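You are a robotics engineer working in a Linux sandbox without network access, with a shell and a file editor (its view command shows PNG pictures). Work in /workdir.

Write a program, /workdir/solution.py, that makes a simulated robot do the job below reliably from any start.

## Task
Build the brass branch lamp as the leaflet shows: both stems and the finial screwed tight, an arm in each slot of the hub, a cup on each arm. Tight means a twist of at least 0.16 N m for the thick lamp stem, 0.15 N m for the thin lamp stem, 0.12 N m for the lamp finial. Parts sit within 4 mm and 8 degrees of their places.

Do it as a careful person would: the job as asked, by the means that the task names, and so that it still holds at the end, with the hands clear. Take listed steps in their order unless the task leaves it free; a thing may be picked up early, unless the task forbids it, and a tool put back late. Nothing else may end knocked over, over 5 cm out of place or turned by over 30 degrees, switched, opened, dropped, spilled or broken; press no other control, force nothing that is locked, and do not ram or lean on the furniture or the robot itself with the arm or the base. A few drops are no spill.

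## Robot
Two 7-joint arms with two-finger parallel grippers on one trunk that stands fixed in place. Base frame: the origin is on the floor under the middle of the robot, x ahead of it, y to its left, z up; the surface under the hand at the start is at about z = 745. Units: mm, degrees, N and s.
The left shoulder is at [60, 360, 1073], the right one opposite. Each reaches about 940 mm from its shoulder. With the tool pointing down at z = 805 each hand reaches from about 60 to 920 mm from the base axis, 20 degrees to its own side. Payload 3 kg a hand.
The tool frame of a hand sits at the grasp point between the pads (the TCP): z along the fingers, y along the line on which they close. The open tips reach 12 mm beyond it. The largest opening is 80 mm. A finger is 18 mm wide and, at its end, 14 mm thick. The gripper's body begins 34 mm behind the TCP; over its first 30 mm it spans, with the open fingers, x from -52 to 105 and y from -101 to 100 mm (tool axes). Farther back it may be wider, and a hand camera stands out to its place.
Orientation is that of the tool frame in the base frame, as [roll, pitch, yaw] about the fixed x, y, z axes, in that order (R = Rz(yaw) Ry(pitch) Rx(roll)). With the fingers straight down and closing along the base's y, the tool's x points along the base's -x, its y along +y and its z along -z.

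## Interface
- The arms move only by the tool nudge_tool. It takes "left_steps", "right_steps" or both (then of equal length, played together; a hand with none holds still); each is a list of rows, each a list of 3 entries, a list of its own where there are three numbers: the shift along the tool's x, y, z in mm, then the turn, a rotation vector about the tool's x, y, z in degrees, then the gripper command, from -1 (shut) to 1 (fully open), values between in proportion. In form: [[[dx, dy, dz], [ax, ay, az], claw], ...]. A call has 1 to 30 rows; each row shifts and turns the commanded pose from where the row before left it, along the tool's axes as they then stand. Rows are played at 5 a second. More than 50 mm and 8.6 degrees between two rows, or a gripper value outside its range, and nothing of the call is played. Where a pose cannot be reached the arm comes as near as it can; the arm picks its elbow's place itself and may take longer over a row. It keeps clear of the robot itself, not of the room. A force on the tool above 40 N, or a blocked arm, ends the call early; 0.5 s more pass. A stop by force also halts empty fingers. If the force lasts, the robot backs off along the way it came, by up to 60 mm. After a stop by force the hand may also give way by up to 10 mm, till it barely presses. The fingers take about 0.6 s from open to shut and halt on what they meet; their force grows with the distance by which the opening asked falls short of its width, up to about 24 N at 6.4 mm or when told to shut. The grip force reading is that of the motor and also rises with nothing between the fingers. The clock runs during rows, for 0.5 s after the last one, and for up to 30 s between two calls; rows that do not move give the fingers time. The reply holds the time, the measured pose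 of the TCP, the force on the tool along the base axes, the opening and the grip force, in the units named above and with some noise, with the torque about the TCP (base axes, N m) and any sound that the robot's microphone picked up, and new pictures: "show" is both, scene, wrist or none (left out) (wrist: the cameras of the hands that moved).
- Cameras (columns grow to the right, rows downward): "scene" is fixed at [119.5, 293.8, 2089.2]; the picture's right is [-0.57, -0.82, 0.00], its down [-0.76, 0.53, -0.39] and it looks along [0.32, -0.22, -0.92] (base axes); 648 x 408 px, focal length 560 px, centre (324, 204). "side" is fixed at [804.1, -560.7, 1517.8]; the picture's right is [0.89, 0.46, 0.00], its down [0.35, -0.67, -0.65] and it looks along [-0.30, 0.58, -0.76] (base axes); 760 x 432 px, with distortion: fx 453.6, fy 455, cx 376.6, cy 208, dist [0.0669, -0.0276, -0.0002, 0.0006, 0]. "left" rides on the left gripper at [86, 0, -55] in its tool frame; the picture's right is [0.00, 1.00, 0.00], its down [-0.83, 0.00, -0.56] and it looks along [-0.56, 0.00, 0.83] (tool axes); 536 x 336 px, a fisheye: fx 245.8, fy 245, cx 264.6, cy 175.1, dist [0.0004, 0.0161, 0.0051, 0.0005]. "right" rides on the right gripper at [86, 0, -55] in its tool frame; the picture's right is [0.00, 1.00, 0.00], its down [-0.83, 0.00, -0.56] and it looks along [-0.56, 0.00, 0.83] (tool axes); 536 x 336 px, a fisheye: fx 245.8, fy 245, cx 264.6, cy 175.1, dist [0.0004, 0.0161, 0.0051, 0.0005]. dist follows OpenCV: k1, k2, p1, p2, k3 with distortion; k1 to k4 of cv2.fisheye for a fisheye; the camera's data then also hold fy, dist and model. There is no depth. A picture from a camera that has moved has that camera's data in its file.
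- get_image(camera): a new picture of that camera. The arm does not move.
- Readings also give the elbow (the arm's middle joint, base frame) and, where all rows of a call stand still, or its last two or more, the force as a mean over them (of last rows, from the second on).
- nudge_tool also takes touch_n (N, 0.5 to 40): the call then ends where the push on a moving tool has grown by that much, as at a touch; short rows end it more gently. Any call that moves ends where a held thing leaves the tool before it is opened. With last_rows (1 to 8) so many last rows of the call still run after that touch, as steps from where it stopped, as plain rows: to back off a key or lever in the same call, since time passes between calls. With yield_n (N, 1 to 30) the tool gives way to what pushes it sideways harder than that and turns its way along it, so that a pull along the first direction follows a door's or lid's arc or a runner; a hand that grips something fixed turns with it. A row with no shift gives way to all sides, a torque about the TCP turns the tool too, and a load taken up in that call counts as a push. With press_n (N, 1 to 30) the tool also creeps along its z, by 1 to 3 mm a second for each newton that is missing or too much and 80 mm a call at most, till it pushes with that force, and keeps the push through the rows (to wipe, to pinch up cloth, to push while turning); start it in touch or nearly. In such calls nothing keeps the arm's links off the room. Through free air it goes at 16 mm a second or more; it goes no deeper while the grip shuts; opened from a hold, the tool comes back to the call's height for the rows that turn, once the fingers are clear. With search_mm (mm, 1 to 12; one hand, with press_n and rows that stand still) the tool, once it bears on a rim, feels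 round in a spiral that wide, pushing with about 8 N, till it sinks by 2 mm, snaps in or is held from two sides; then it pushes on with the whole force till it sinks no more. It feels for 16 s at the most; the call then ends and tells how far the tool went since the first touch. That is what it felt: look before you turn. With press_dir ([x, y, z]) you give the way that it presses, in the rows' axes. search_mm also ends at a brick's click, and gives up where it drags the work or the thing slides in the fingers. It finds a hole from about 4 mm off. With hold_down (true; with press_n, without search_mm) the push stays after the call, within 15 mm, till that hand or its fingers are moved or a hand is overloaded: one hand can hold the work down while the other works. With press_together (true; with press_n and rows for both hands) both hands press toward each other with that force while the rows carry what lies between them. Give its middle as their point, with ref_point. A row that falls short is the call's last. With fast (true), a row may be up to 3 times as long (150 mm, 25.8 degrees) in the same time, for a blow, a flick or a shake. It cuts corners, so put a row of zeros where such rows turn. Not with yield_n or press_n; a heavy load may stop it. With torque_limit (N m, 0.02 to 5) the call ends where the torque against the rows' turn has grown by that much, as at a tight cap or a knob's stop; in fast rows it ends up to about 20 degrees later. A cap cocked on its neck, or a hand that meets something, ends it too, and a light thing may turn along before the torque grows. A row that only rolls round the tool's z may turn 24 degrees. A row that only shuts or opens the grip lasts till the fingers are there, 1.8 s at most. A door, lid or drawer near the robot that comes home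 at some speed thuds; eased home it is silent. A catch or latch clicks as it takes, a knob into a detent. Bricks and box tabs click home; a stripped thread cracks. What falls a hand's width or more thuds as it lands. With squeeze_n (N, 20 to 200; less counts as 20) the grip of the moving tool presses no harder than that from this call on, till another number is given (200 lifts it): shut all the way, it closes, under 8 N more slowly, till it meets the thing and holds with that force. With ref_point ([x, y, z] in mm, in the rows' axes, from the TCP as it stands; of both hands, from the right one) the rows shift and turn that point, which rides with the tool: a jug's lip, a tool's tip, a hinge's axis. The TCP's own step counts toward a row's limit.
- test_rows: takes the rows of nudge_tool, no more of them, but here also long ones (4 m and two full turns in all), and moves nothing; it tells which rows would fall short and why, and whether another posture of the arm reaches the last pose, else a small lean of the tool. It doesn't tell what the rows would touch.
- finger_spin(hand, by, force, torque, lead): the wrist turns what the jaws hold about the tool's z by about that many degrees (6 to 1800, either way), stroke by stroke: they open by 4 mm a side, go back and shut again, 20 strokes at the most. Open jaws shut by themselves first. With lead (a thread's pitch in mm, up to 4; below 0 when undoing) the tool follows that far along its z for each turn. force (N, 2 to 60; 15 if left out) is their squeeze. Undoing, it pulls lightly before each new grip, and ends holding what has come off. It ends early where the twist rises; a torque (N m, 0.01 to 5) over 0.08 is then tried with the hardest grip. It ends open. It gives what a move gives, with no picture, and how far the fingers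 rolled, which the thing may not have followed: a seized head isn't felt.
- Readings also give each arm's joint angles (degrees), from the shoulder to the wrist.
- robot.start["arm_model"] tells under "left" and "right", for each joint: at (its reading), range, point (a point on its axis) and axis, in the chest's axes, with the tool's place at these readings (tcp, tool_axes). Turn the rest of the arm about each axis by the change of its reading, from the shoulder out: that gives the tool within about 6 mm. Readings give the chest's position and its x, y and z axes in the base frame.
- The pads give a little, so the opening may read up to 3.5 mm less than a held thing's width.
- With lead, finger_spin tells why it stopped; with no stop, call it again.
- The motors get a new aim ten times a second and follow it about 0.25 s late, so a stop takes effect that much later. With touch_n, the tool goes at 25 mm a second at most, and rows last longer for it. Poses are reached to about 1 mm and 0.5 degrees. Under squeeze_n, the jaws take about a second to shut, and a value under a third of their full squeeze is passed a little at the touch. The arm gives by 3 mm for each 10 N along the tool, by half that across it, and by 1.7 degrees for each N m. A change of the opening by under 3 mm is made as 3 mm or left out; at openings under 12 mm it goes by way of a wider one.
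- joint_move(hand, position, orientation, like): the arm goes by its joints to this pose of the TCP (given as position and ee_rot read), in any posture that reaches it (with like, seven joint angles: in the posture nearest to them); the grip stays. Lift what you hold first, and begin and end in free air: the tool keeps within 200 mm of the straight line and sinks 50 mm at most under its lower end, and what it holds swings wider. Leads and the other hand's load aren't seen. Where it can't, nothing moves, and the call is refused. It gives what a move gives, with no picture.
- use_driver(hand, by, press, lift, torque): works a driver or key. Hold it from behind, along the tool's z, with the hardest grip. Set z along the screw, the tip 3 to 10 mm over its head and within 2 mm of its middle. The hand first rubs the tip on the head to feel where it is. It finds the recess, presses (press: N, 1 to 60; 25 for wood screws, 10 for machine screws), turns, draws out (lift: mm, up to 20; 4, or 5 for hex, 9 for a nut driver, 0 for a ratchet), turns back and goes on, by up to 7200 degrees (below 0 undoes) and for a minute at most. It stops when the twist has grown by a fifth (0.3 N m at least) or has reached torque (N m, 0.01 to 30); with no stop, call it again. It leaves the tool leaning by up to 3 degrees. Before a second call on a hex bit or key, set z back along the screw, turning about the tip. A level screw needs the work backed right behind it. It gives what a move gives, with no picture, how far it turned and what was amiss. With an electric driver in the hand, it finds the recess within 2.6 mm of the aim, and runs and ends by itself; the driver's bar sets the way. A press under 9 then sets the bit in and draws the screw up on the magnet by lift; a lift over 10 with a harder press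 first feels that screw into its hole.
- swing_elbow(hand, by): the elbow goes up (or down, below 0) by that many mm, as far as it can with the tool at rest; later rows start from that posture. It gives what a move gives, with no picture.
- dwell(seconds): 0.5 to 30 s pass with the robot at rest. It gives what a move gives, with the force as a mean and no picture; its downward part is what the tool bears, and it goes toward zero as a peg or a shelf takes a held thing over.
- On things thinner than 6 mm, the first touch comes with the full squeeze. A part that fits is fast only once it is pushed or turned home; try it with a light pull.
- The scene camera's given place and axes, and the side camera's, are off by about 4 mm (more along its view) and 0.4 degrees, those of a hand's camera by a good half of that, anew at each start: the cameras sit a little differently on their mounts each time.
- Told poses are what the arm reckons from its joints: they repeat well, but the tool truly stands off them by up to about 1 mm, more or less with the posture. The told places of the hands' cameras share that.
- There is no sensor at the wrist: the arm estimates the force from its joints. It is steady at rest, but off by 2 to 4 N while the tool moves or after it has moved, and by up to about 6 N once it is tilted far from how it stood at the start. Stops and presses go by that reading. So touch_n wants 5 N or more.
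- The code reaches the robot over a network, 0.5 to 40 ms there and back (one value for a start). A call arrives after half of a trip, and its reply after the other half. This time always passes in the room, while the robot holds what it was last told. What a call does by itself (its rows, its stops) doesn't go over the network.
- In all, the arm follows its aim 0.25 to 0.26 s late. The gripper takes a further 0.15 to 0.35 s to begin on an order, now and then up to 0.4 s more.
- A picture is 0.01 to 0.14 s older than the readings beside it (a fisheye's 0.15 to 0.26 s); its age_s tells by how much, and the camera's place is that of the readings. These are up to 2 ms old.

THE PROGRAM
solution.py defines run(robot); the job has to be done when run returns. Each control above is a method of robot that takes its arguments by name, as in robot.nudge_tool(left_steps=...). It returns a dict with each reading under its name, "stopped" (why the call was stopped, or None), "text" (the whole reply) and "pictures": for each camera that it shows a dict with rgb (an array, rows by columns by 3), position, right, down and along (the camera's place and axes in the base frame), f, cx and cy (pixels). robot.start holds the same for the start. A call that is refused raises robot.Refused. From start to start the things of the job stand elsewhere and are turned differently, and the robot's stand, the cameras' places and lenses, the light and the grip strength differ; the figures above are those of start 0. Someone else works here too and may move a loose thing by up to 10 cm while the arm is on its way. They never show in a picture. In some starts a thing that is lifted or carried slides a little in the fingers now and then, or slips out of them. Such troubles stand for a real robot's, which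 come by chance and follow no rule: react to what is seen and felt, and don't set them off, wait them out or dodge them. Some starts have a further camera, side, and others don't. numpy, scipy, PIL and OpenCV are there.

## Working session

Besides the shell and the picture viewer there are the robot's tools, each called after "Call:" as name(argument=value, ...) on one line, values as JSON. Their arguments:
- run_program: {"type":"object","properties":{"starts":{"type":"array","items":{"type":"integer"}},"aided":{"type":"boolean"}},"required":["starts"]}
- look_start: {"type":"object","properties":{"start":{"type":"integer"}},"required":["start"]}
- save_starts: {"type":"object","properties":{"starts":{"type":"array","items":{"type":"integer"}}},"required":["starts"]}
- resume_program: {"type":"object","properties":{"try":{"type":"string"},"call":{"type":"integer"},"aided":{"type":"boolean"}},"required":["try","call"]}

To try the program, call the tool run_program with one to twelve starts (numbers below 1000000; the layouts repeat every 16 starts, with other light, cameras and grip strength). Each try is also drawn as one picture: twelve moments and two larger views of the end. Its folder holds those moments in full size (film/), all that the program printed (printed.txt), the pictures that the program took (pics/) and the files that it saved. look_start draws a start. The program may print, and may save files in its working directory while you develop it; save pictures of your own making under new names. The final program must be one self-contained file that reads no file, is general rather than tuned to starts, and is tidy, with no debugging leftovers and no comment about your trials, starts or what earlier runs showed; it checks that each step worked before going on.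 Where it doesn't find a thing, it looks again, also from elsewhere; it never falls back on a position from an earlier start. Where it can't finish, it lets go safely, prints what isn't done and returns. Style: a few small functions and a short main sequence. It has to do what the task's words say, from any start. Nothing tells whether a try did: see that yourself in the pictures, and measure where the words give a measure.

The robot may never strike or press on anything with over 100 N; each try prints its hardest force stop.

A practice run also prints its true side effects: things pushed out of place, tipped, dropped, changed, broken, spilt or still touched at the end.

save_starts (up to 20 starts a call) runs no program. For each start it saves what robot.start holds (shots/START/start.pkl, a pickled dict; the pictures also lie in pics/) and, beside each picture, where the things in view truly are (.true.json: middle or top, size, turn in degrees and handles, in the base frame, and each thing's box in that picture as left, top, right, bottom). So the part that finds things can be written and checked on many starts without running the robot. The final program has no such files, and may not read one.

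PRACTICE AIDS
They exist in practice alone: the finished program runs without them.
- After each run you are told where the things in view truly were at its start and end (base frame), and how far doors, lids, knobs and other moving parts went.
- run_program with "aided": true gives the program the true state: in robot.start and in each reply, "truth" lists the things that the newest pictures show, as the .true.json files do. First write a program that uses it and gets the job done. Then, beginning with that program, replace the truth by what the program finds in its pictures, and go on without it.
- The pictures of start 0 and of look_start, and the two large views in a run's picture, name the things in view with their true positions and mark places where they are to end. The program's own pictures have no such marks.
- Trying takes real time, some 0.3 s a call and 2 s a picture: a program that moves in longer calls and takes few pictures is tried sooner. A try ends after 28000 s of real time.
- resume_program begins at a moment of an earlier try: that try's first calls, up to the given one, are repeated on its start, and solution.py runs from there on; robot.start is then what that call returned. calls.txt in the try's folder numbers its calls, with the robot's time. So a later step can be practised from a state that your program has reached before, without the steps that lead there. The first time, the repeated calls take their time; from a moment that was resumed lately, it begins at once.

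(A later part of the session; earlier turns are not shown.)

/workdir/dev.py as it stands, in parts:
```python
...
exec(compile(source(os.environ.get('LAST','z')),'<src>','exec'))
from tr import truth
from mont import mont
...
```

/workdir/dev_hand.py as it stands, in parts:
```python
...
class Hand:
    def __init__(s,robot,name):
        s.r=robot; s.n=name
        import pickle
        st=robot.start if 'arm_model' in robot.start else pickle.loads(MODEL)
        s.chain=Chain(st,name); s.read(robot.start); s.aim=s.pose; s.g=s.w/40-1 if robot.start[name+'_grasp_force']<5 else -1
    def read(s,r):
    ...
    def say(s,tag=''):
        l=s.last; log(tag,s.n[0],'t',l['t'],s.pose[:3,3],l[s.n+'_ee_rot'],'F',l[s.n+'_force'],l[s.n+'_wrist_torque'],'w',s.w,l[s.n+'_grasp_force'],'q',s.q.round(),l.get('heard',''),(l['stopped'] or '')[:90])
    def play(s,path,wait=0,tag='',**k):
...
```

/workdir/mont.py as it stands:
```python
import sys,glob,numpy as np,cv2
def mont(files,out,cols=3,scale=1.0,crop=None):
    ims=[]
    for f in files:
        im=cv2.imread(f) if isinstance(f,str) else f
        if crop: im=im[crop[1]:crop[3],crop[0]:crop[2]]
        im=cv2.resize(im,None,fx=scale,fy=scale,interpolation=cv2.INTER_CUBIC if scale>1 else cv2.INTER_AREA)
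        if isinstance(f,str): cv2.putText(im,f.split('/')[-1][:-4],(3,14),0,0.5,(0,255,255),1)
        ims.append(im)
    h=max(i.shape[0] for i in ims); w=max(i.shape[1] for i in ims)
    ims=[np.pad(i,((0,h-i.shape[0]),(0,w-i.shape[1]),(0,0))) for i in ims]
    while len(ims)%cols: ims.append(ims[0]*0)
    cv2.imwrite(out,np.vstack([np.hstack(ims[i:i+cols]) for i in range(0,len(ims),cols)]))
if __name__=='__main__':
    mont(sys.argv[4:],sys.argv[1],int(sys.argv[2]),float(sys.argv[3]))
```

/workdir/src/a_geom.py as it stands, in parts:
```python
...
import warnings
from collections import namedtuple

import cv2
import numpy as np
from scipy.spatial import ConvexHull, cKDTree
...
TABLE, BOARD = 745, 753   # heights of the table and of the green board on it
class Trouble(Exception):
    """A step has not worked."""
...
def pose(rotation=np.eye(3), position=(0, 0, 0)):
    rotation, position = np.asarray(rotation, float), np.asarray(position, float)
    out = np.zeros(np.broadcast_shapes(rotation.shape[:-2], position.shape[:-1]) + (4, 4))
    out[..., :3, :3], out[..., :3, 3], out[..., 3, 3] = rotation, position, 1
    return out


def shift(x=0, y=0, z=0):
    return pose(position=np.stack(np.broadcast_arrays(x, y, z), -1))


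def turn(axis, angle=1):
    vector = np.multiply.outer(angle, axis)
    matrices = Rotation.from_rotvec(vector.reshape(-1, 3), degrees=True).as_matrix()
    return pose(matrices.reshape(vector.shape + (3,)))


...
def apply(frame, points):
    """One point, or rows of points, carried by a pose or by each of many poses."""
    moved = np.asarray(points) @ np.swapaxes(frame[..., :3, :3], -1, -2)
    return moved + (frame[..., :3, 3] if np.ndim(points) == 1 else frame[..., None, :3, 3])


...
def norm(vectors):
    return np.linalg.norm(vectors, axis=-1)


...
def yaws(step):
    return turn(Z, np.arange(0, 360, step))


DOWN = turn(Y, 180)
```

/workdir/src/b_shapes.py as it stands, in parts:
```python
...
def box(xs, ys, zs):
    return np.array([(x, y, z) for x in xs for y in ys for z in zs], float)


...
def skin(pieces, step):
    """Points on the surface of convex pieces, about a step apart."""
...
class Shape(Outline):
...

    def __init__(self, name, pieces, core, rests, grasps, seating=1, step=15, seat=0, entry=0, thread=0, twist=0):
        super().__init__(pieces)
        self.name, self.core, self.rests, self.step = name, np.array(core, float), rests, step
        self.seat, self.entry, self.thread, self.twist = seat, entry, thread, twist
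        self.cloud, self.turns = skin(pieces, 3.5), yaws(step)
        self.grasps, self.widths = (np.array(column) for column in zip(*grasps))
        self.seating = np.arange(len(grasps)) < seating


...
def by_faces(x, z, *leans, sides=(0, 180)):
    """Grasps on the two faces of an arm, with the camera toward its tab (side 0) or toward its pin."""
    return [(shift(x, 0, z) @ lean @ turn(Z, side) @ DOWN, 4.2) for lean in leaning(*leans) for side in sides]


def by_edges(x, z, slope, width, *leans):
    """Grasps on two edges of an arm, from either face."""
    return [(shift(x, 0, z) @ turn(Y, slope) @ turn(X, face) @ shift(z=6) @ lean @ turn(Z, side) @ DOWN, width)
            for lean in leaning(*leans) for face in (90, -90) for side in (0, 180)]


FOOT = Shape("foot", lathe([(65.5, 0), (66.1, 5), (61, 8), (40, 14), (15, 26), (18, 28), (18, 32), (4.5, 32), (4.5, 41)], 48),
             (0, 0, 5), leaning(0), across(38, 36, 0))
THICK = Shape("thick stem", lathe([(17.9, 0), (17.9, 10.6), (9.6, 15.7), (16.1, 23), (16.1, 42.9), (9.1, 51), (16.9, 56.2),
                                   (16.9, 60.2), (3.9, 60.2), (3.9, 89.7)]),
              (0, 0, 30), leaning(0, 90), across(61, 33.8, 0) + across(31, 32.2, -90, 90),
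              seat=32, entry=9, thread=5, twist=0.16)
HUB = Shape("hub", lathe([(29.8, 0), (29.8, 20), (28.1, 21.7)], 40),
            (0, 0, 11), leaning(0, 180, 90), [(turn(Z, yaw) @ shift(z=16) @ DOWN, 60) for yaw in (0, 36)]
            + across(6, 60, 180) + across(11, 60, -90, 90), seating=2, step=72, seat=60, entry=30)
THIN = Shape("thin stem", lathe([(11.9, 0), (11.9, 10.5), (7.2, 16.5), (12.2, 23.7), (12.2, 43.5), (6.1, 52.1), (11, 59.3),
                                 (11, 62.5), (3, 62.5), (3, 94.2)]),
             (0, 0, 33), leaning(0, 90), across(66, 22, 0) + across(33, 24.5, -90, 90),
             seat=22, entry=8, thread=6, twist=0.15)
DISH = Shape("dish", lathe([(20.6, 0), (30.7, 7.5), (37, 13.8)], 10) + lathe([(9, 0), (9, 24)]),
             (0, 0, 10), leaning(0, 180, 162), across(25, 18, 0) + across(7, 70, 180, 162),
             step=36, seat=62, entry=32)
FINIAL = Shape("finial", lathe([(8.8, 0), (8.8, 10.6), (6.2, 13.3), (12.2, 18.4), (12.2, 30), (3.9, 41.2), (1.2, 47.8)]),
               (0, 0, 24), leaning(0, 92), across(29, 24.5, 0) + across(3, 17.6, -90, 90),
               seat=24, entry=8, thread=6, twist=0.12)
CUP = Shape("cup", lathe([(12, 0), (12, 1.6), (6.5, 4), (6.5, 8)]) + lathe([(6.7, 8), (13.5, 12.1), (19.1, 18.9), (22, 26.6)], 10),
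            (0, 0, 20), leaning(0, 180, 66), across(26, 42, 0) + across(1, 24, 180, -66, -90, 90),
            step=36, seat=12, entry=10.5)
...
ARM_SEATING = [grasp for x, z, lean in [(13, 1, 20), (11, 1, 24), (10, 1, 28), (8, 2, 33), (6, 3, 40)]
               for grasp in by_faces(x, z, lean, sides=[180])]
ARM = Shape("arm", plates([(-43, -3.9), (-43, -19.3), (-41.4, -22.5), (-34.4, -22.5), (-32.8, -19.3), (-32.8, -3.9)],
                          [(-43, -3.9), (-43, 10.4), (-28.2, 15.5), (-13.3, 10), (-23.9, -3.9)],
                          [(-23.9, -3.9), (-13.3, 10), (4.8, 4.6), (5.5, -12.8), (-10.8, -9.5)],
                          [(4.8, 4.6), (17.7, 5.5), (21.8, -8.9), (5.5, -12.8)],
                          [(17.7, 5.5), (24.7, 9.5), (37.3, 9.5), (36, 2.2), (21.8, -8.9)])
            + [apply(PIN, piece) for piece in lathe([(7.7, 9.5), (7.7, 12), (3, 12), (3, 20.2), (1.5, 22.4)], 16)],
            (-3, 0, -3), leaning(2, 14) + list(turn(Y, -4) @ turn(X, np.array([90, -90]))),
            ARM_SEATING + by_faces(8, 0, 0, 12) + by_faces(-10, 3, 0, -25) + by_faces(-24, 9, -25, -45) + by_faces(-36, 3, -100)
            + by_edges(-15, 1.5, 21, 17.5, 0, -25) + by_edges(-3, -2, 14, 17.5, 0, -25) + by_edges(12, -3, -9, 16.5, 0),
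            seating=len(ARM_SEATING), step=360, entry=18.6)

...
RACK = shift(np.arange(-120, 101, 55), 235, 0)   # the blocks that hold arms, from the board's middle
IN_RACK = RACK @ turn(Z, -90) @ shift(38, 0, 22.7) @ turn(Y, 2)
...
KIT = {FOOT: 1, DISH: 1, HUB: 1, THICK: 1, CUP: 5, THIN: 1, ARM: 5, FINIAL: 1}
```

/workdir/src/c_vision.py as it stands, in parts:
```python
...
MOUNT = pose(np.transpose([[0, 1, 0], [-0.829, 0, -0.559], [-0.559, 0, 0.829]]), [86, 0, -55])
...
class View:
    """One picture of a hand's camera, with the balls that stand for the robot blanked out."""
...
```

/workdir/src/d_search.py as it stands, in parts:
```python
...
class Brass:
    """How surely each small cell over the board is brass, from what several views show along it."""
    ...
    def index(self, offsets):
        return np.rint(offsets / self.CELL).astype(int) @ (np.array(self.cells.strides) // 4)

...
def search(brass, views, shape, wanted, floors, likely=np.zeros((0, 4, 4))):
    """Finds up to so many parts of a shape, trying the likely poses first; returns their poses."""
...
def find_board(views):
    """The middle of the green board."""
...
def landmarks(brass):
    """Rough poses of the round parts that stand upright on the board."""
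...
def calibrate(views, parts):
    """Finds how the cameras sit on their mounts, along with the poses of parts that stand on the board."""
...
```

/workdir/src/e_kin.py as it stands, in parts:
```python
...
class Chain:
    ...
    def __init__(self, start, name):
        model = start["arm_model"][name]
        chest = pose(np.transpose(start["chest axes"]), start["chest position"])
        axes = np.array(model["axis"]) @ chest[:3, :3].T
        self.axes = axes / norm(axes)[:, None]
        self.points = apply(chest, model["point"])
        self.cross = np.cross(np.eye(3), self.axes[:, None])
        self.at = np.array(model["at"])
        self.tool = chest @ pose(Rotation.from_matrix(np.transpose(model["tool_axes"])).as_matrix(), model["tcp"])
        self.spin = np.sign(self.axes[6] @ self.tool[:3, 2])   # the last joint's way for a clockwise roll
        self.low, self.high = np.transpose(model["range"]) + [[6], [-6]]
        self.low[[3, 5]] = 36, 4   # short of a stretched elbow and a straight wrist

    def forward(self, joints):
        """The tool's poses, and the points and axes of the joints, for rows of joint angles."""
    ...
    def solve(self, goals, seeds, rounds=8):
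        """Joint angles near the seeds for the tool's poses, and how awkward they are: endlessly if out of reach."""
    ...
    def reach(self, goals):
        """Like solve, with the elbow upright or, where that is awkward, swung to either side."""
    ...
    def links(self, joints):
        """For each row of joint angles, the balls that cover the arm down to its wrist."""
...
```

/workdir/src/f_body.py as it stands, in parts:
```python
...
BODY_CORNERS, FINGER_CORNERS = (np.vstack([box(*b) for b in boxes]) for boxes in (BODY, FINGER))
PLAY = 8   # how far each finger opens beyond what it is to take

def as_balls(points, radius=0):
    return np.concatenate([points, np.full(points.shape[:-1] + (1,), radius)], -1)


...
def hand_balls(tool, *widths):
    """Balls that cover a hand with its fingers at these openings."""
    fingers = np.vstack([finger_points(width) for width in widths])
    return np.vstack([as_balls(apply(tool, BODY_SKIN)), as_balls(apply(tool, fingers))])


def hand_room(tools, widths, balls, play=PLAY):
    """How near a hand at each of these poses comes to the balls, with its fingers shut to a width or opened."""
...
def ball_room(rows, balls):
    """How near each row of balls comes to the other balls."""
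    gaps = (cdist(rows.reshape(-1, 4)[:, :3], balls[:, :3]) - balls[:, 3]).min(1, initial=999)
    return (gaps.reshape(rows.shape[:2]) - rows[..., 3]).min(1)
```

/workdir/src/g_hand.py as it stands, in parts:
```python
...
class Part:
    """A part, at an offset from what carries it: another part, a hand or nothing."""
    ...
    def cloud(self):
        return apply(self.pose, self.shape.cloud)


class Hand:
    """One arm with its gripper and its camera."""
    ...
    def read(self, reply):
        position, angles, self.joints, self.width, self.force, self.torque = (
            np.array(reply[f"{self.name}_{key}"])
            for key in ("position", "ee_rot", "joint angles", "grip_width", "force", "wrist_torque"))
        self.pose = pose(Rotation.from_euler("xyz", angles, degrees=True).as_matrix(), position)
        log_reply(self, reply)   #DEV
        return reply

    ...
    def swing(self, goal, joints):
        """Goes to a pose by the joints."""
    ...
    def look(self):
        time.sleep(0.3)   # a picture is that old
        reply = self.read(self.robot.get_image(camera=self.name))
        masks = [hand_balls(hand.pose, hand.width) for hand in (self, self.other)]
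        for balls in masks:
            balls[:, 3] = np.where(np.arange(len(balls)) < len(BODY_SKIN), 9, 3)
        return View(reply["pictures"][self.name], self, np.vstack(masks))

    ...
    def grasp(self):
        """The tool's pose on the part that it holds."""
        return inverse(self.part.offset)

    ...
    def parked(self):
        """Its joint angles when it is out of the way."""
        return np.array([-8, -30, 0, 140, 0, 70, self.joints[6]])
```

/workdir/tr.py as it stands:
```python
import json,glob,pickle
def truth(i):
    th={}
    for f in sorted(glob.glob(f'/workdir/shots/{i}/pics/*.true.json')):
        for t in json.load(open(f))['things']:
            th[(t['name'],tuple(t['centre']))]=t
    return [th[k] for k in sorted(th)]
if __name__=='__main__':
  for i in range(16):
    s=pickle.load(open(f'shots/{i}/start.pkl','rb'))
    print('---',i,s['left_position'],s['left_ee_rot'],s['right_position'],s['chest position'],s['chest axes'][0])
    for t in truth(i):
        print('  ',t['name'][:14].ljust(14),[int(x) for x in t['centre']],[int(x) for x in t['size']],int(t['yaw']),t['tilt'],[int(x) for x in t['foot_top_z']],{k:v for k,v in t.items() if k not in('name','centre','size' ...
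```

```bash
cd /workdir && sed -i 's/return np.array(\[-8, -30, 0, 140, 0, 70, self.joints\[6\]\])/return np.array([-8, -20, 0, 140, 0, 60, np.clip(self.joints[6], -185, 95)])/' src/g_hand.py && cat > src/h_bench.py <<'EOF'


# ---------------------------------------------------------------- the bench

BLOCKS = as_balls(np.vstack(apply(RACK, skin([box((-11, 11), (-16, 16), (0, 20))], 4))))
LEAFLET = as_balls(np.array([(194 + 195 * up, y, 265 * up - 26) for up in np.arange(0, 1, 0.1) for y in range(-330, 331, 33)]), 30)


class Bench:
    """What the robot knows: where the board is, which parts lie loose and which make up the lamp so far."""

    def __init__(self, robot):
        self.hands = left, right = Hand(robot, "left"), Hand(robot, "right")
        left.other, right.other = right, left
        self.board = find_board([View(robot.start["pictures"][hand.name], hand) for hand in self.hands])
        self.loose, self.lamp = [], []

    def mounted(self, shape):
        return [part for part in self.lamp if part.shape is shape]

    def obstacles(self, without=None):
        parts = self.loose + self.lamp + [hand.part for hand in self.hands if hand.part]
        fixed = np.vstack([BLOCKS, LEAFLET]) + [*self.board, BOARD, 0]
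        return np.vstack([fixed] + [as_balls(part.cloud) for part in parts if part is not without])

    def height(self, points):
        """How high the lowest of each row of points is above the board or the table."""
        on_board = (np.abs(points[..., :2] - self.board) < (163, 403)).all(-1)
        return (points[..., 2] - np.where(on_board, BOARD, TABLE)).min(-1)

    def tip_height(self, tools, widths):
        """The height of the fingers, shut to these widths or opened."""
        return self.height(np.hstack([apply(tools @ shift(y=side * (widths / 2 + play)), FINGER_CORNERS * [1, side, 1])
                                      for side in (-1, 1) for play in (0, PLAY)]))

    def room(self, hand, tools, joints, widths, balls, play=PLAY, load=np.zeros((0, 3))):
        """How near a hand, its arm and its load come to the balls or to the board, at each pose."""
        if not len(tools):
            return np.zeros(0)
        near = (np.abs(balls[:, :3] - tools[:, :3, 3].mean(0)) < np.ptp(tools[:, :3, 3], axis=0) + 270).all(1)
        sparse = (balls[:, 3] > 0) | (np.arange(len(balls)) % 5 == 0)
        arm = np.hstack([hand.chain.links(joints), as_balls(apply(tools, load), 2)])
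        return np.min([hand_room(tools, widths, balls[near], play), ball_room(arm, balls[sparse]),
                       self.height(apply(tools, BODY_CORNERS)), self.height(arm[..., :3] - arm[..., 3:] * Z)], 0)

    def rate(self, hand, ways, widths, without=None):
        """The cost of each way, a row of the tool's poses, and the joint angles at its poses."""
        balls = np.vstack([self.obstacles(without), hand.other.balls(hand.other.parked)[::3]])
        angles, awkward = hand.chain.reach(ways[:, 0])
        joints, room, widths = [], np.full(len(ways), 99.0), np.broadcast_to(widths, len(ways))
        for tools in np.swapaxes(ways, 0, 1):
            joints.append(hand.chain.solve(tools, angles, 5))
            awkward = np.where(np.abs(joints[-1][0] - angles).max(1) < 45, np.maximum(awkward, joints[-1][1]), np.inf)
            angles, live = joints[-1][0], np.isfinite(awkward) & (room > 1)
            room[live] = np.minimum(room[live], self.room(hand, tools[live], angles[live], widths[live], balls))
        return awkward + np.where(room > 1, 10 / np.maximum(room, 1), np.inf), np.stack([q for q, _ in joints], 1)


# ---------------------------------------------------------------- getting about

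def travel(bench, hand, goal, joints):
    """Takes a hand through free air to a pose, by the quickest route that keeps clear of everything."""
    balls = np.vstack([bench.obstacles(hand.part), hand.other.balls()])
    balls = balls[(balls[:, 3] > 0) | (np.arange(len(balls)) % 3 == 0)]
    load = apply(hand.part.offset, hand.part.shape.cloud[::8]) if hand.part else np.zeros((0, 3))

    def room(angles):
        tools = hand.chain.forward(angles)[0]
        tips = bench.tip_height(tools, np.full(len(tools), hand.width))
        return np.minimum(bench.room(hand, tools, angles, hand.width, balls, 0, load), tips), tools[:, :3, 3]

    def raised(place, seed):
        angles, awkward = hand.chain.solve(shift(*np.outer((-0.2, 0, 1), (50, 110, 190))) @ place, seed)
        return [tuple(row) for row in angles[np.isfinite(awkward) & (np.abs(angles - seed).max(1) < 60)]]

    @cache
    def slack(first, last):
        rooms, spots = room(np.linspace(first, last, 4 + int(np.abs(np.subtract(first, last)).max() / 5)))
        needed = np.minimum(22, (end_rooms + 0.3 * cdist(spots, ends)).min(1)) - 4
        bulge = norm(spots - np.linspace(spots[0], spots[-1], len(spots))).max()
        sag = min(spots[0, 2], spots[-1, 2]) - spots[:, 2].min()
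        return min((rooms - needed).min(), 150 - bulge, 35 - sag)

    end_rooms, ends = room(np.array([hand.joints, joints]))
    half = (hand.joints + joints) / 2
    routes = [[tuple(hand.joints), *filter(None, vias), tuple(joints)] for vias in product(
        [None, *raised(hand.pose, hand.joints)], [None, tuple(half), (*hand.parked[:6], half[6])], [None, *raised(goal, joints)])]
    routes.sort(key=lambda route: (30 + (np.abs(np.diff(route, axis=0)) * [2, 2, 1, 2, 1, 1, 1]).max(1)).sum())
    for least in (0, -8):
        for route in routes:
            if all(slack(*leg) >= least for leg in zip(route, route[1:])):
                log("  travel", hand.name, "vias", len(route) - 2, "least", least, "ends", end_rooms)  #DEV
                for via in np.array(route[1:-1]):
                    hand.swing(hand.chain.forward(via[None])[0][0], via)
                return hand.swing(goal, joints)
    raise Trouble(f"the {hand.name} hand finds no clear route")


def park(bench, hand):
    if np.abs(hand.joints - hand.parked).max() > 12:
        travel(bench, hand, hand.chain.forward(hand.parked[None])[0][0], hand.parked)


def peek(bench, hand, eye, heading, slope):
    """Takes a picture from a point, or from farther back if there is no room, looking along a heading and down a slope."""
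    tool = shift(*eye) @ turn(Z, heading) @ DOWN @ turn(Y, slope - 56) @ shift(*-MOUNT[:3, 3])
    tools = shift(*np.outer(-(tool @ MOUNT)[:3, 2], np.arange(0, 200, 30))) @ tool
    cost, joints = bench.rate(hand, tools[:, None], hand.width, hand.part)
    best = np.argmin(cost + 0.15 * np.arange(len(cost)))
    if np.isinf(cost[best]):
        return []
    park(bench, hand.other)
    travel(bench, hand, tools[best], joints[best, 0])
    return [hand.look()]


# ---------------------------------------------------------------- looking round

def survey(bench, aside=0):
    """Looks over the whole board and finds the loose parts; the first time it also calibrates the cameras."""
    views, turned = [], []
    for hand, side in zip(bench.hands, (1, -1)):
        for x, y, slope in ((-110, 110, 75), (-40, 110, 58), (-40, 310, 58), (-110, 310, 75)):
            views += peek(bench, hand, (*bench.board + (x, side * y + aside), 985), 0, slope)
        for heading in (90, -90) * (not bench.lamp):
            turned += peek(bench, hand, (*bench.board + (-60, 250 * side + 20 - 86 * np.sign(heading)), 945), heading, 56)
    if not bench.lamp:
        change = calibrate(views + turned, landmarks(Brass(views, bench.board)))
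        log("calibration", change[:2].ravel())  #DEV
        bench.board = find_board(views)
    brass = Brass(views, bench.board)
    for place in search(brass, views, FOOT, 1, [BOARD]):
        bench.lamp = bench.lamp or [Part(FOOT, np.eye(4))]
        bench.lamp[0].offset = pose(bench.lamp[0].offset[:3, :3], (*place[:2, 3], BOARD))
    bench.loose = []
    for shape, count in list(KIT.items())[1:]:
        count -= len(bench.mounted(shape)) + sum(hand.part.shape is shape for hand in bench.hands if hand.part)
        tries = [([BOARD, BOARD - 4, BOARD + 20], shift(*bench.board, BOARD) @ IN_RACK) if shape is ARM else ([BOARD],), ([TABLE],)]
        for options in tries:
            places = search(brass, views, shape, count, *options) if count else []
            bench.loose += [Part(shape, place) for place in places]
            count -= len(places)
    log_bench(bench)  #DEV
EOF
cat > src/i_plan.py <<'EOF'


# ---------------------------------------------------------------- choosing grasps

BACK = shift(z=np.array([0, -25, -60]))   # the way of the tool out of a grasp
HANDOVER, RELAY = 8, 12                   # the costs of passing a part to the other hand, and of doing so by way of the board


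def seating_ways(bench, hand, shape, goal, grasps, widths):
    """For each grasp the least cost of seating the part with it, with the part's pose, the viewpoint and its joint angles."""
    goals = goal @ shape.turns
    tools = goals @ grasps[:, None]
    over = shift(z=shape.entry + 6) @ tools
    ways = np.stack([np.stack([tools @ BACK[2], tools, over, over @ shift(0, side, -45)], 2) for side in (-60, 60)], 2)
    cost, joints = bench.rate(hand, ways.reshape(-1, 4, 4, 4), np.repeat(widths, 2 * len(goals)), hand.part)
    if shape.thread:
        cost += np.abs(joints[:, 1, 6] - hand.chain.wound_back) / 30
    best = cost.reshape(len(grasps), -1).argmin(1)
    rows = best + 2 * len(goals) * np.arange(len(grasps))
    return cost[rows], goals[best // 2], ways.reshape(-1, 4, 4, 4)[rows, 3], joints[rows, 3]


def meeting_places(bench):
    """The poses of a part in which the hands may pass it, over the board."""
    spots = np.array([(bench.board[0] - 110, y, z) for y in (-190, -70, 70, 190) for z in (900, 990)])
    return (pose(position=spots)[:, None] @ yaws(30)).reshape(-1, 4, 4)


def crowding(shape, grasp, width):
    """While one hand has this grasp, the cost of each turn of each grasp for the other hand."""
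    balls = np.vstack([hand_balls(grasp, width, width + 2 * PLAY), hand_balls(grasp @ BACK[1], width + 2 * PLAY)[::3]])
    balls = balls[norm(balls[:, :3]) < 190]
    tools, widths = (shape.turns[:, None] @ shape.grasps).reshape(-1, 4, 4), np.tile(shape.widths, len(shape.turns))
    room = hand_room(tools, widths, balls)
    room[room > 2] = np.minimum(room[room > 2], hand_room(tools[room > 2] @ BACK[1], widths[room > 2], balls))
    return np.where(room > 2, 15 / np.maximum(room, 2), np.inf).reshape(len(shape.turns), -1)


@cache
def passes(bench, shape):
    """For each giving hand, the cost of a handover from each grasp to each grasp."""
    tools = meeting_places(bench)[:, None, None] @ shape.turns[:, None] @ shape.grasps
    awkward = {hand: hand.chain.reach(tools.reshape(-1, 4, 4))[1].reshape(tools.shape[:3]) for hand in bench.hands}
    tight = np.array([crowding(shape, *grasp) for grasp in zip(shape.grasps, shape.widths)])
    return {hand: HANDOVER + (awkward[hand][:, 0, :, None, None] + awkward[hand.other][:, None] + tight).min((0, 2))
            for hand in bench.hands}


def prospects(bench, shape, goal):
    """For each hand and grasp, the cost of seating the part at once, and the least cost by any means."""
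    direct = {hand: np.full(len(shape.grasps), np.inf) for hand in bench.hands}
    for hand, cost in direct.items():
        cost[shape.seating] = seating_ways(bench, hand, shape, goal, shape.grasps[shape.seating], shape.widths[shape.seating])[0]
    stands = shape.seating & (shape is not ARM)
    least = first = {hand: np.minimum(direct[hand], np.where(stands, RELAY + direct[hand.other].min(), np.inf)) for hand in direct}
    for _ in range(2):
        least = {hand: np.minimum(first[hand], (passes(bench, shape)[hand] + least[hand.other]).min(1)) for hand in direct}
    return direct, least


def approaches(bench, part):
    """The tool's poses on a loose part, levelled and raised to clear the board, with their costs, grasps and turns."""
    shape = part.shape
    turns, holds = np.indices((len(shape.turns), len(shape.grasps))).reshape(2, -1)
    ideal = part.pose @ shape.turns[turns] @ shape.grasps[holds]
    rows = np.repeat(np.flatnonzero(ideal[:, 2, 2] < -0.4), 3)
    ideal, widths = ideal[rows], shape.widths[holds[rows]]
    levelling = np.degrees(np.arctan(ideal[:, 2, 1] / -ideal[:, 2, 2])) * np.resize([0, 0.5, 1], len(rows))
    tools = ideal @ turn(X, levelling)
    tools = shift(z=np.maximum(0.5 - bench.tip_height(tools, widths), 0)) @ tools
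    loss = np.max([apply((tools - ideal) @ shift(y=side * widths / 2), 12 * Z)[:, 2] for side in (-1, 1)], 0)
    keep = (loss < 7.5) & (np.abs(levelling) < 25) & ((np.abs(levelling) > 2) | (np.arange(len(rows)) % 3 == 0))
    cost = (loss / 4) ** 2 + np.abs(levelling) / 30 + 3 * (1 + tools[:, 2, 2])
    return tools[keep], cost[keep], holds[rows][keep], turns[rows][keep]


Pick = namedtuple("Pick", "cost hand part tool hold turn joints")


def best_pick(bench, hands, parts, least):
    picks = []
    for part in parts:
        tools, cost, holds, turns = approaches(bench, part)
        crowded = min(norm((part.pose - bench.lamp[0].pose)[:2, 3]), 200) / 15   # such parts go before the lamp spreads
        for hand in hands:
            rows = np.flatnonzero(np.isfinite(least[hand][holds]))
            rating, joints = bench.rate(hand, tools[rows, None] @ BACK, part.shape.widths[holds[rows]], part)
            picks += [Pick(rating[i] + cost[row] + least[hand][holds[row]] + crowded, hand, part, tools[row], holds[row],
                           part.shape.turns[turns[row]], joints[i, -1]) for i, row in enumerate(rows) if np.isfinite(rating[i])]
    if not picks:
        raise Trouble("no part can be taken")
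    return min(picks, key=lambda pick: pick.cost)
EOF
python3 - <<'EOF'
import re
p='/workdir/src/e_kin.py'; s=open(p).read()
s=s.replace("""        self.low[[3, 5]] = 36, 4   # short of a stretched elbow and a straight wrist
""","""        self.low[[3, 5]] = 36, 4   # short of a stretched elbow and a straight wrist
        self.wound_back = (self.low[6] + self.high[6]) / 2 - 140 * self.spin   # its angle before a stroke of screwing
""")
open(p,'w').write(s)
p='/workdir/src/a_geom.py'; s=open(p).read()
s=s.replace("from collections import namedtuple\n","from collections import namedtuple\nfrom functools import cache\nfrom itertools import product\n")
open(p,'w').write(s)
p='/workdir/src/b_shapes.py'; s=open(p).read()
s=s.replace("seating=1, step=15,","seating=1, step=30,")
open(p,'w').write(s)
EOF
cat > devlog.py <<'EOF'
np.set_printoptions(precision=1,suppress=True,linewidth=190)
LOG=open(globals().get('LOGNAME','log.txt'),'w')
CALLS=[0]; LASTTRUTH=[[]]
def log(*a): print(*a,file=LOG,flush=True)
def brief(T):
    return '%s yaw %.1f tilt %.1f'%(np.round(T[:3,3],1),np.degrees(np.arctan2(T[1,0],T[0,0])),np.degrees(np.arccos(np.clip(T[2,2],-1,1))))
def log_reply(h,r):
    if r is h.robot.start: return
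    CALLS[0]+=1
    if r.get('truth'): LASTTRUTH[0]=r['truth']
    extra=[l for l in r['text'].split('\n') if not l.startswith(('left_','right_','chest','t:','stopped')) and 'joints allow' not in l and 'picture' not in l and not l.startswith('truth')]
    log('    #%d %s t%.1f'%(CALLS[0],h.name[0],r['t']),h.pose[:3,3],r[h.name+'_ee_rot'],'F',h.force,'M',r[h.name+'_wrist_torque'],'w',h.width,r[h.name+'_grasp_force'],'q',h.joints.round().astype(int),'PIC' if r.get('pictures') else '',(r['stopped'] or '')[:70],' | '.join(extra)[:300])
def tru(part,tag=''):
    c=apply(part.pose,part.shape.middle); k=part.shape.name.split()[0]
    ts=[t for t in LASTTRUTH[0] if k in t['name'].replace('lamp ','').split()]
    t=min(ts,key=lambda t:norm(np.array(t['centre'])-c)) if ts else None
    log('  ',tag,part.shape.name,brief(part.pose),*(('| middle-truth',c-t['centre'],'true yaw',t['yaw'],'tilt',t['tilt']) if t else ()))
def log_bench(b):
    log('board',b.board)
    for p in b.lamp+b.loose: tru(p,'survey')
EOF
cat > t3.py <<'EOF'
from dev import *
LOGNAME='/dev/stdout'; exec(open('devlog.py').read())
class R: start=pickle.load(open('shots/0/start.pkl','rb'))
b=Bench(R); L,Rr=b.hands
for sh in (THICK,THIN,FINIAL,CUP,HUB,DISH,ARM):
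    t=time.time(); p=passes(b,sh); print(sh.name,'%.2f'%(time.time()-t))
    for h in p:
        if sh is ARM and h is Rr: continue
        print(h.name); 
        if sh is ARM:
            for i,r in enumerate(p[h]): print('%2d'%i,''.join('.' if np.isinf(x) else str(min(9,int(x-8))) for x in r))
        else: print(p[h])
EOF
python3 t3.py
```

```text
Traceback (most recent call last):
  File "/workdir/t3.py", line 4, in <module>
    b=Bench(R); L,Rr=b.hands
NameError: name 'log_reply' is not defined
```

```bash
cd /workdir && python3 - <<'EOF'
s=open('dev.py').read()
s=s.replace("from tr import truth","LOGNAME=os.environ.get('LOGNAME_','/dev/stdout'); exec(open('/workdir/devlog.py').read())\nfrom tr import truth")
open('dev.py','w').write(s)
EOF
sed -i '2d' t3.py; sed -i "s/^LOG=open(globals().get('LOGNAME','log.txt'),'w')/import sys; LOG=sys.stdout if globals().get('LOGNAME')=='\/dev\/stdout' else open(globals().get('LOGNAME','log.txt'),'w')/" devlog.py; python3 t3.py
```

```text
thick stem 0.40
left
[[ inf 9.88  inf]
 [9.88  inf  inf]
 [ inf  inf  inf]]
right
[[ inf 9.88  inf]
 [9.88  inf  inf]
 [ inf  inf  inf]]
thin stem 0.40
left
[[ inf 9.36  inf]
 [9.36  inf  inf]
 [ inf  inf  inf]]
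right
[[ inf 9.36  inf]
 [9.36  inf  inf]
 [ inf  inf  inf]]
finial 0.41
left
[[  inf 11.75   inf]
 [11.75   inf   inf]
 [  inf   inf   inf]]
right
[[  inf 11.75   inf]
 [11.75   inf   inf]
 [  inf   inf   inf]]
cup 0.66
left
[[  inf 10.38   inf 13.     inf]
 [10.77   inf   inf   inf   inf]
 [  inf   inf   inf   inf   inf]
 [13.     inf   inf   inf   inf]
 [  inf   inf   inf   inf   inf]]
right
[[  inf 10.38   inf 13.     inf]
 [10.77   inf   inf   inf   inf]
 [  inf   inf   inf   inf   inf]
 [13.     inf   inf   inf   inf]
 [  inf   inf   inf   inf   inf]]
hub 0.31
left
[[ inf  inf 9.44  inf  inf]
 [ inf  inf 9.44  inf  inf]
 [9.44 9.44  inf  inf  inf]
 [ inf  inf  inf  inf  inf]
 [ inf  inf  inf  inf  inf]]
right
[[ inf  inf 9.44  inf  inf]
 [ inf  inf 9.44  inf  inf]
 [9.44 9.44  inf  inf  inf]
 [ inf  inf  inf  inf  inf]
 [ inf  inf  inf  inf  inf]]
dish 0.42
left
[[ inf 9.45 9.18]
 [9.27  inf  inf]
 [9.04  inf  inf]]
right
[[ inf 9.45 9.19]
 [9.27  inf  inf]
 [9.04  inf  inf]]
arm 0.55
left
 0 ...............3.00....................
 1 ...............2.00....................
 2 ...............1.00....................
 3 ...............2.00....................
 4 ...............3.11....................
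 5 .......................................
 6 .................00....................
 7 .................1.....................
 8 .................00....................
 9 .......................................
10 .................44....................
11 .......................................
12 .......................................
13 .......................................
14 .......................................
15 32112..................................
16 .......................................
17 00011.010.4.................2.2.....1.1
18 00011.0.0.4.................2.2.....1.1
19 .......................................
20 .......................................
21 .......................................
22 .......................................
23 .......................................
24 .......................................
25 .......................................
26 .......................................
27 .......................................
28 .................22....................
29 .......................................
30 .................22....................
31 .......................................
32 .......................................
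33 .......................................
34 .......................................
35 .......................................
36 .................11....................
37 .......................................
38 .................11....................
```

```bash
cd /workdir && python3 - <<'EOF'
p='/workdir/src/b_shapes.py'; s=open(p).read()
old=s[s.index("            ARM_SEATING + by_faces(8"):s.index("            seating=len(ARM_SEATING)")]
new="""            ARM_SEATING + by_faces(8, 0, 0, 12) + by_faces(-24, 9, -45) + by_faces(-36, 3, -100)
            + by_edges(-37.9, -21, 90, 10.2, 0, -12, 12) + by_edges(-37, -3.5, 8, 38, -20, 20)+ by_edges(-3, -2, 14, 17.5, 0, -20, 20) + by_edges(12, -3, -9, 16.5, 0),
"""
s=s.replace(old,new); open(p,'w').write(s)
EOF
sed -i 's/^PLAY = 8 /PLAY = 7 /' src/f_body.py
cat > t3.py <<'EOF'
from dev import *
class R: start=pickle.load(open('shots/0/start.pkl','rb'))
b=Bench(R); L,Rr=b.hands
sh=ARM; p=passes(b,sh)
for i,r in enumerate(p[L]):
    g=sh.grasps[i]
    print('%2d'%i,''.join('.' if np.isinf(x) else str(min(9,int(x-8))) for x in r),''.join('.' if np.isinf(x) else str(min(9,int(x))) for x in crowding(sh,g,sh.widths[i])[0][:13]),g[:3,3],'back',-g[:3,2],'cam',g[:3,0])
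EOF
python3 t3.py
```

```text
 0 .........3.005555....33332222.................... .........3.00 [13.  0.  1.] back [ 0.34 -0.    0.94] cam [ 0.94 -0.   -0.34]
 1 .........2.005555....44441111.................... .........2.00 [11.  0.  1.] back [ 0.41 -0.    0.91] cam [ 0.91 -0.   -0.41]
 2 .........1.006666....44441111.................... .........1.00 [10.  0.  1.] back [ 0.47 -0.    0.88] cam [ 0.88 -0.   -0.47]
 3 .........2.00........44441111.................... .........2.00 [8. 0. 2.] back [ 0.54 -0.    0.84] cam [ 0.84 -0.   -0.54]
 4 .........3.11........66661313.................... .........3.11 [6. 0. 3.] back [ 0.64 -0.    0.77] cam [ 0.77 -0.   -0.64]
 5 ................................................. ............. [8. 0. 0.] back [-0. -0.  1.] cam [-1.  0. -0.]
 6 ...........00.................................... ...........00 [8. 0. 0.] back [ 0. -0.  1.] cam [ 1. -0. -0.]
 7 ...........1..........6.6........................ ...........1. [8. 0. 0.] back [ 0.21 -0.    0.98] cam [-0.98  0.    0.21]
 8 ...........00.................................... ...........00 [8. 0. 0.] back [ 0.21 -0.    0.98] cam [ 0.98 -0.   -0.21]
 9 32112.................4.3........................ 32112........ [-24.   0.   9.] back [-0.71 -0.    0.71] cam [-0.71  0.   -0.71]
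10 ......................3.3........................ ............. [-24.   0.   9.] back [-0.71 -0.    0.71] cam [ 0.71 -0.    0.71]
11 00011.010.........................2.2.....2.2.1.1 00011.010.... [-36.   0.   3.] back [-0.98 -0.   -0.17] cam [ 0.17  0.   -0.98]
12 00011.0.0.........................2.2.....2.2.1.1 00011.0.0.... [-36.   0.   3.] back [-0.98 -0.   -0.17] cam [-0.17 -0.    0.98]
13 4555...........................................32 4555......... [-37.9  -6.  -21. ] back [ 0. -1.  0.] cam [-0.  0.  1.]
14 4555...........................................32 4555......... [-37.9  -6.  -21. ] back [ 0. -1. -0.] cam [ 0.  0. -1.]
15 4555.........................................22.. 4555......... [-37.9   6.  -21. ] back [0. 1. 0.] cam [-0. -0.  1.]
16 4555.........................................22.. 4555......... [-37.9   6.  -21. ] back [ 0.  1. -0.] cam [ 0. -0. -1.]
17 ...............................................43 ............. [-37.9  -6.  -21. ] back [ 0.   -0.98  0.21] cam [-0.    0.21  0.98]
18 ...............................................43 ............. [-37.9  -6.  -21. ] back [ 0.   -0.98  0.21] cam [ 0.   -0.21 -0.98]
19 .............................................33.. ............. [-37.9   6.  -21. ] back [0.   0.98 0.21] cam [-0.   -0.21  0.98]
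20 .............................................33.. ............. [-37.9   6.  -21. ] back [0.   0.98 0.21] cam [ 0.    0.21 -0.98]
21 33334..........................................42 33334........ [-37.9  -6.  -21. ] back [ 0.   -0.98 -0.21] cam [-0.   -0.21  0.98]
22 33334....44....................................42 33334....44.. [-37.9  -6.  -21. ] back [ 0.   -0.98 -0.21] cam [ 0.    0.21 -0.98]
23 33334........................................22.. 33334........ [-37.9   6.  -21. ] back [ 0.    0.98 -0.21] cam [-0.    0.21  0.98]
24 33334....54..................................22.. 33334....44.. [-37.9   6.  -21. ] back [ 0.    0.98 -0.21] cam [ 0.   -0.21 -0.98]
25 11110..............................11..22..52..11 11110........ [-37.   -6.   -3.5] back [-0.34 -0.94  0.05] cam [-0.93  0.34  0.13]
26 11124..............................11..22..22..11 11124........ [-37.   -6.   -3.5] back [-0.34 -0.94  0.05] cam [ 0.93 -0.34 -0.13]
27 11110............................11..22..22..11.. 11110........ [-37.    6.   -3.5] back [-0.34  0.94  0.05] cam [-0.93 -0.34  0.13]
28 11124............................14..26..37..13.. 11124........ [-37.    6.   -3.5] back [-0.34  0.94  0.05] cam [ 0.93  0.34 -0.13]
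29 ...................................31..11..22..51 ............. [-37.   -6.   -3.5] back [ 0.34 -0.94 -0.05] cam [-0.93 -0.34  0.13]
30 ...................................11..11..22..11 ............. [-37.   -6.   -3.5] back [ 0.34 -0.94 -0.05] cam [ 0.93  0.34 -0.13]
31 .................................12..11..22..11.. ............. [-37.    6.   -3.5] back [ 0.34  0.94 -0.05] cam [-0.93  0.34  0.13]
32 .................................22..14..22..11.. ............. [-37.    6.   -3.5] back [ 0.34  0.94 -0.05] cam [ 0.93 -0.34 -0.13]
33 ...........................22..21................ ............. [-3. -6. -2.] back [-0. -1.  0.] cam [-0.97  0.    0.24]
34 ...........22..............22..11................ ...........22 [-3. -6. -2.] back [ 0. -1.  0.] cam [ 0.97  0.   -0.24]
35 .........................22..11.................. ............. [-3.  6. -2.] back [-0.  1.  0.] cam [-0.97 -0.    0.24]
36 ...........22............25..11.................. ...........22 [-3.  6. -2.] back [0. 1. 0.] cam [ 0.97 -0.   -0.24]
37 ...........................11..11................ ............. [-3. -6. -2.] back [-0.33 -0.94  0.08] cam [-0.91  0.34  0.23]
38 ...........................22..11................ ............. [-3. -6. -2.] back [-0.33 -0.94  0.08] cam [ 0.91 -0.34 -0.23]
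39 .........................11..11.................. ............. [-3.  6. -2.] back [-0.33  0.94  0.08] cam [-0.91 -0.34  0.23]
40 .........................26..14.................. ............. [-3.  6. -2.] back [-0.33  0.94  0.08] cam [ 0.91  0.34 -0.23]
41 ...........................42..21................ ............. [-3. -6. -2.] back [ 0.33 -0.94 -0.08] cam [-0.91 -0.34  0.23]
42 ...........33..............22..11................ ...........33 [-3. -6. -2.] back [ 0.33 -0.94 -0.08] cam [ 0.91  0.34 -0.23]
43 .........................23..12.................. ............. [-3.  6. -2.] back [ 0.33  0.94 -0.08] cam [-0.91  0.34  0.23]
44 ...........33............26..22.................. ...........33 [-3.  6. -2.] back [ 0.33  0.94 -0.08] cam [ 0.91 -0.34 -0.23]
45 ...............33..34..44..11..41................ ............. [12. -6. -3.] back [-0. -1.  0.] cam [-0.99  0.   -0.16]
46 ...........11..22..22..22..11..01................ ...........11 [12. -6. -3.] back [ 0. -1.  0.] cam [0.99 0.   0.16]
47 .............22..22..22..11..01.................. ............. [12.  6. -3.] back [-0.  1.  0.] cam [-0.99 -0.   -0.16]
48 ...........1122..22..22..13..11.................. ...........11 [12.  6. -3.] back [0. 1. 0.] cam [ 0.99 -0.    0.16]
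```

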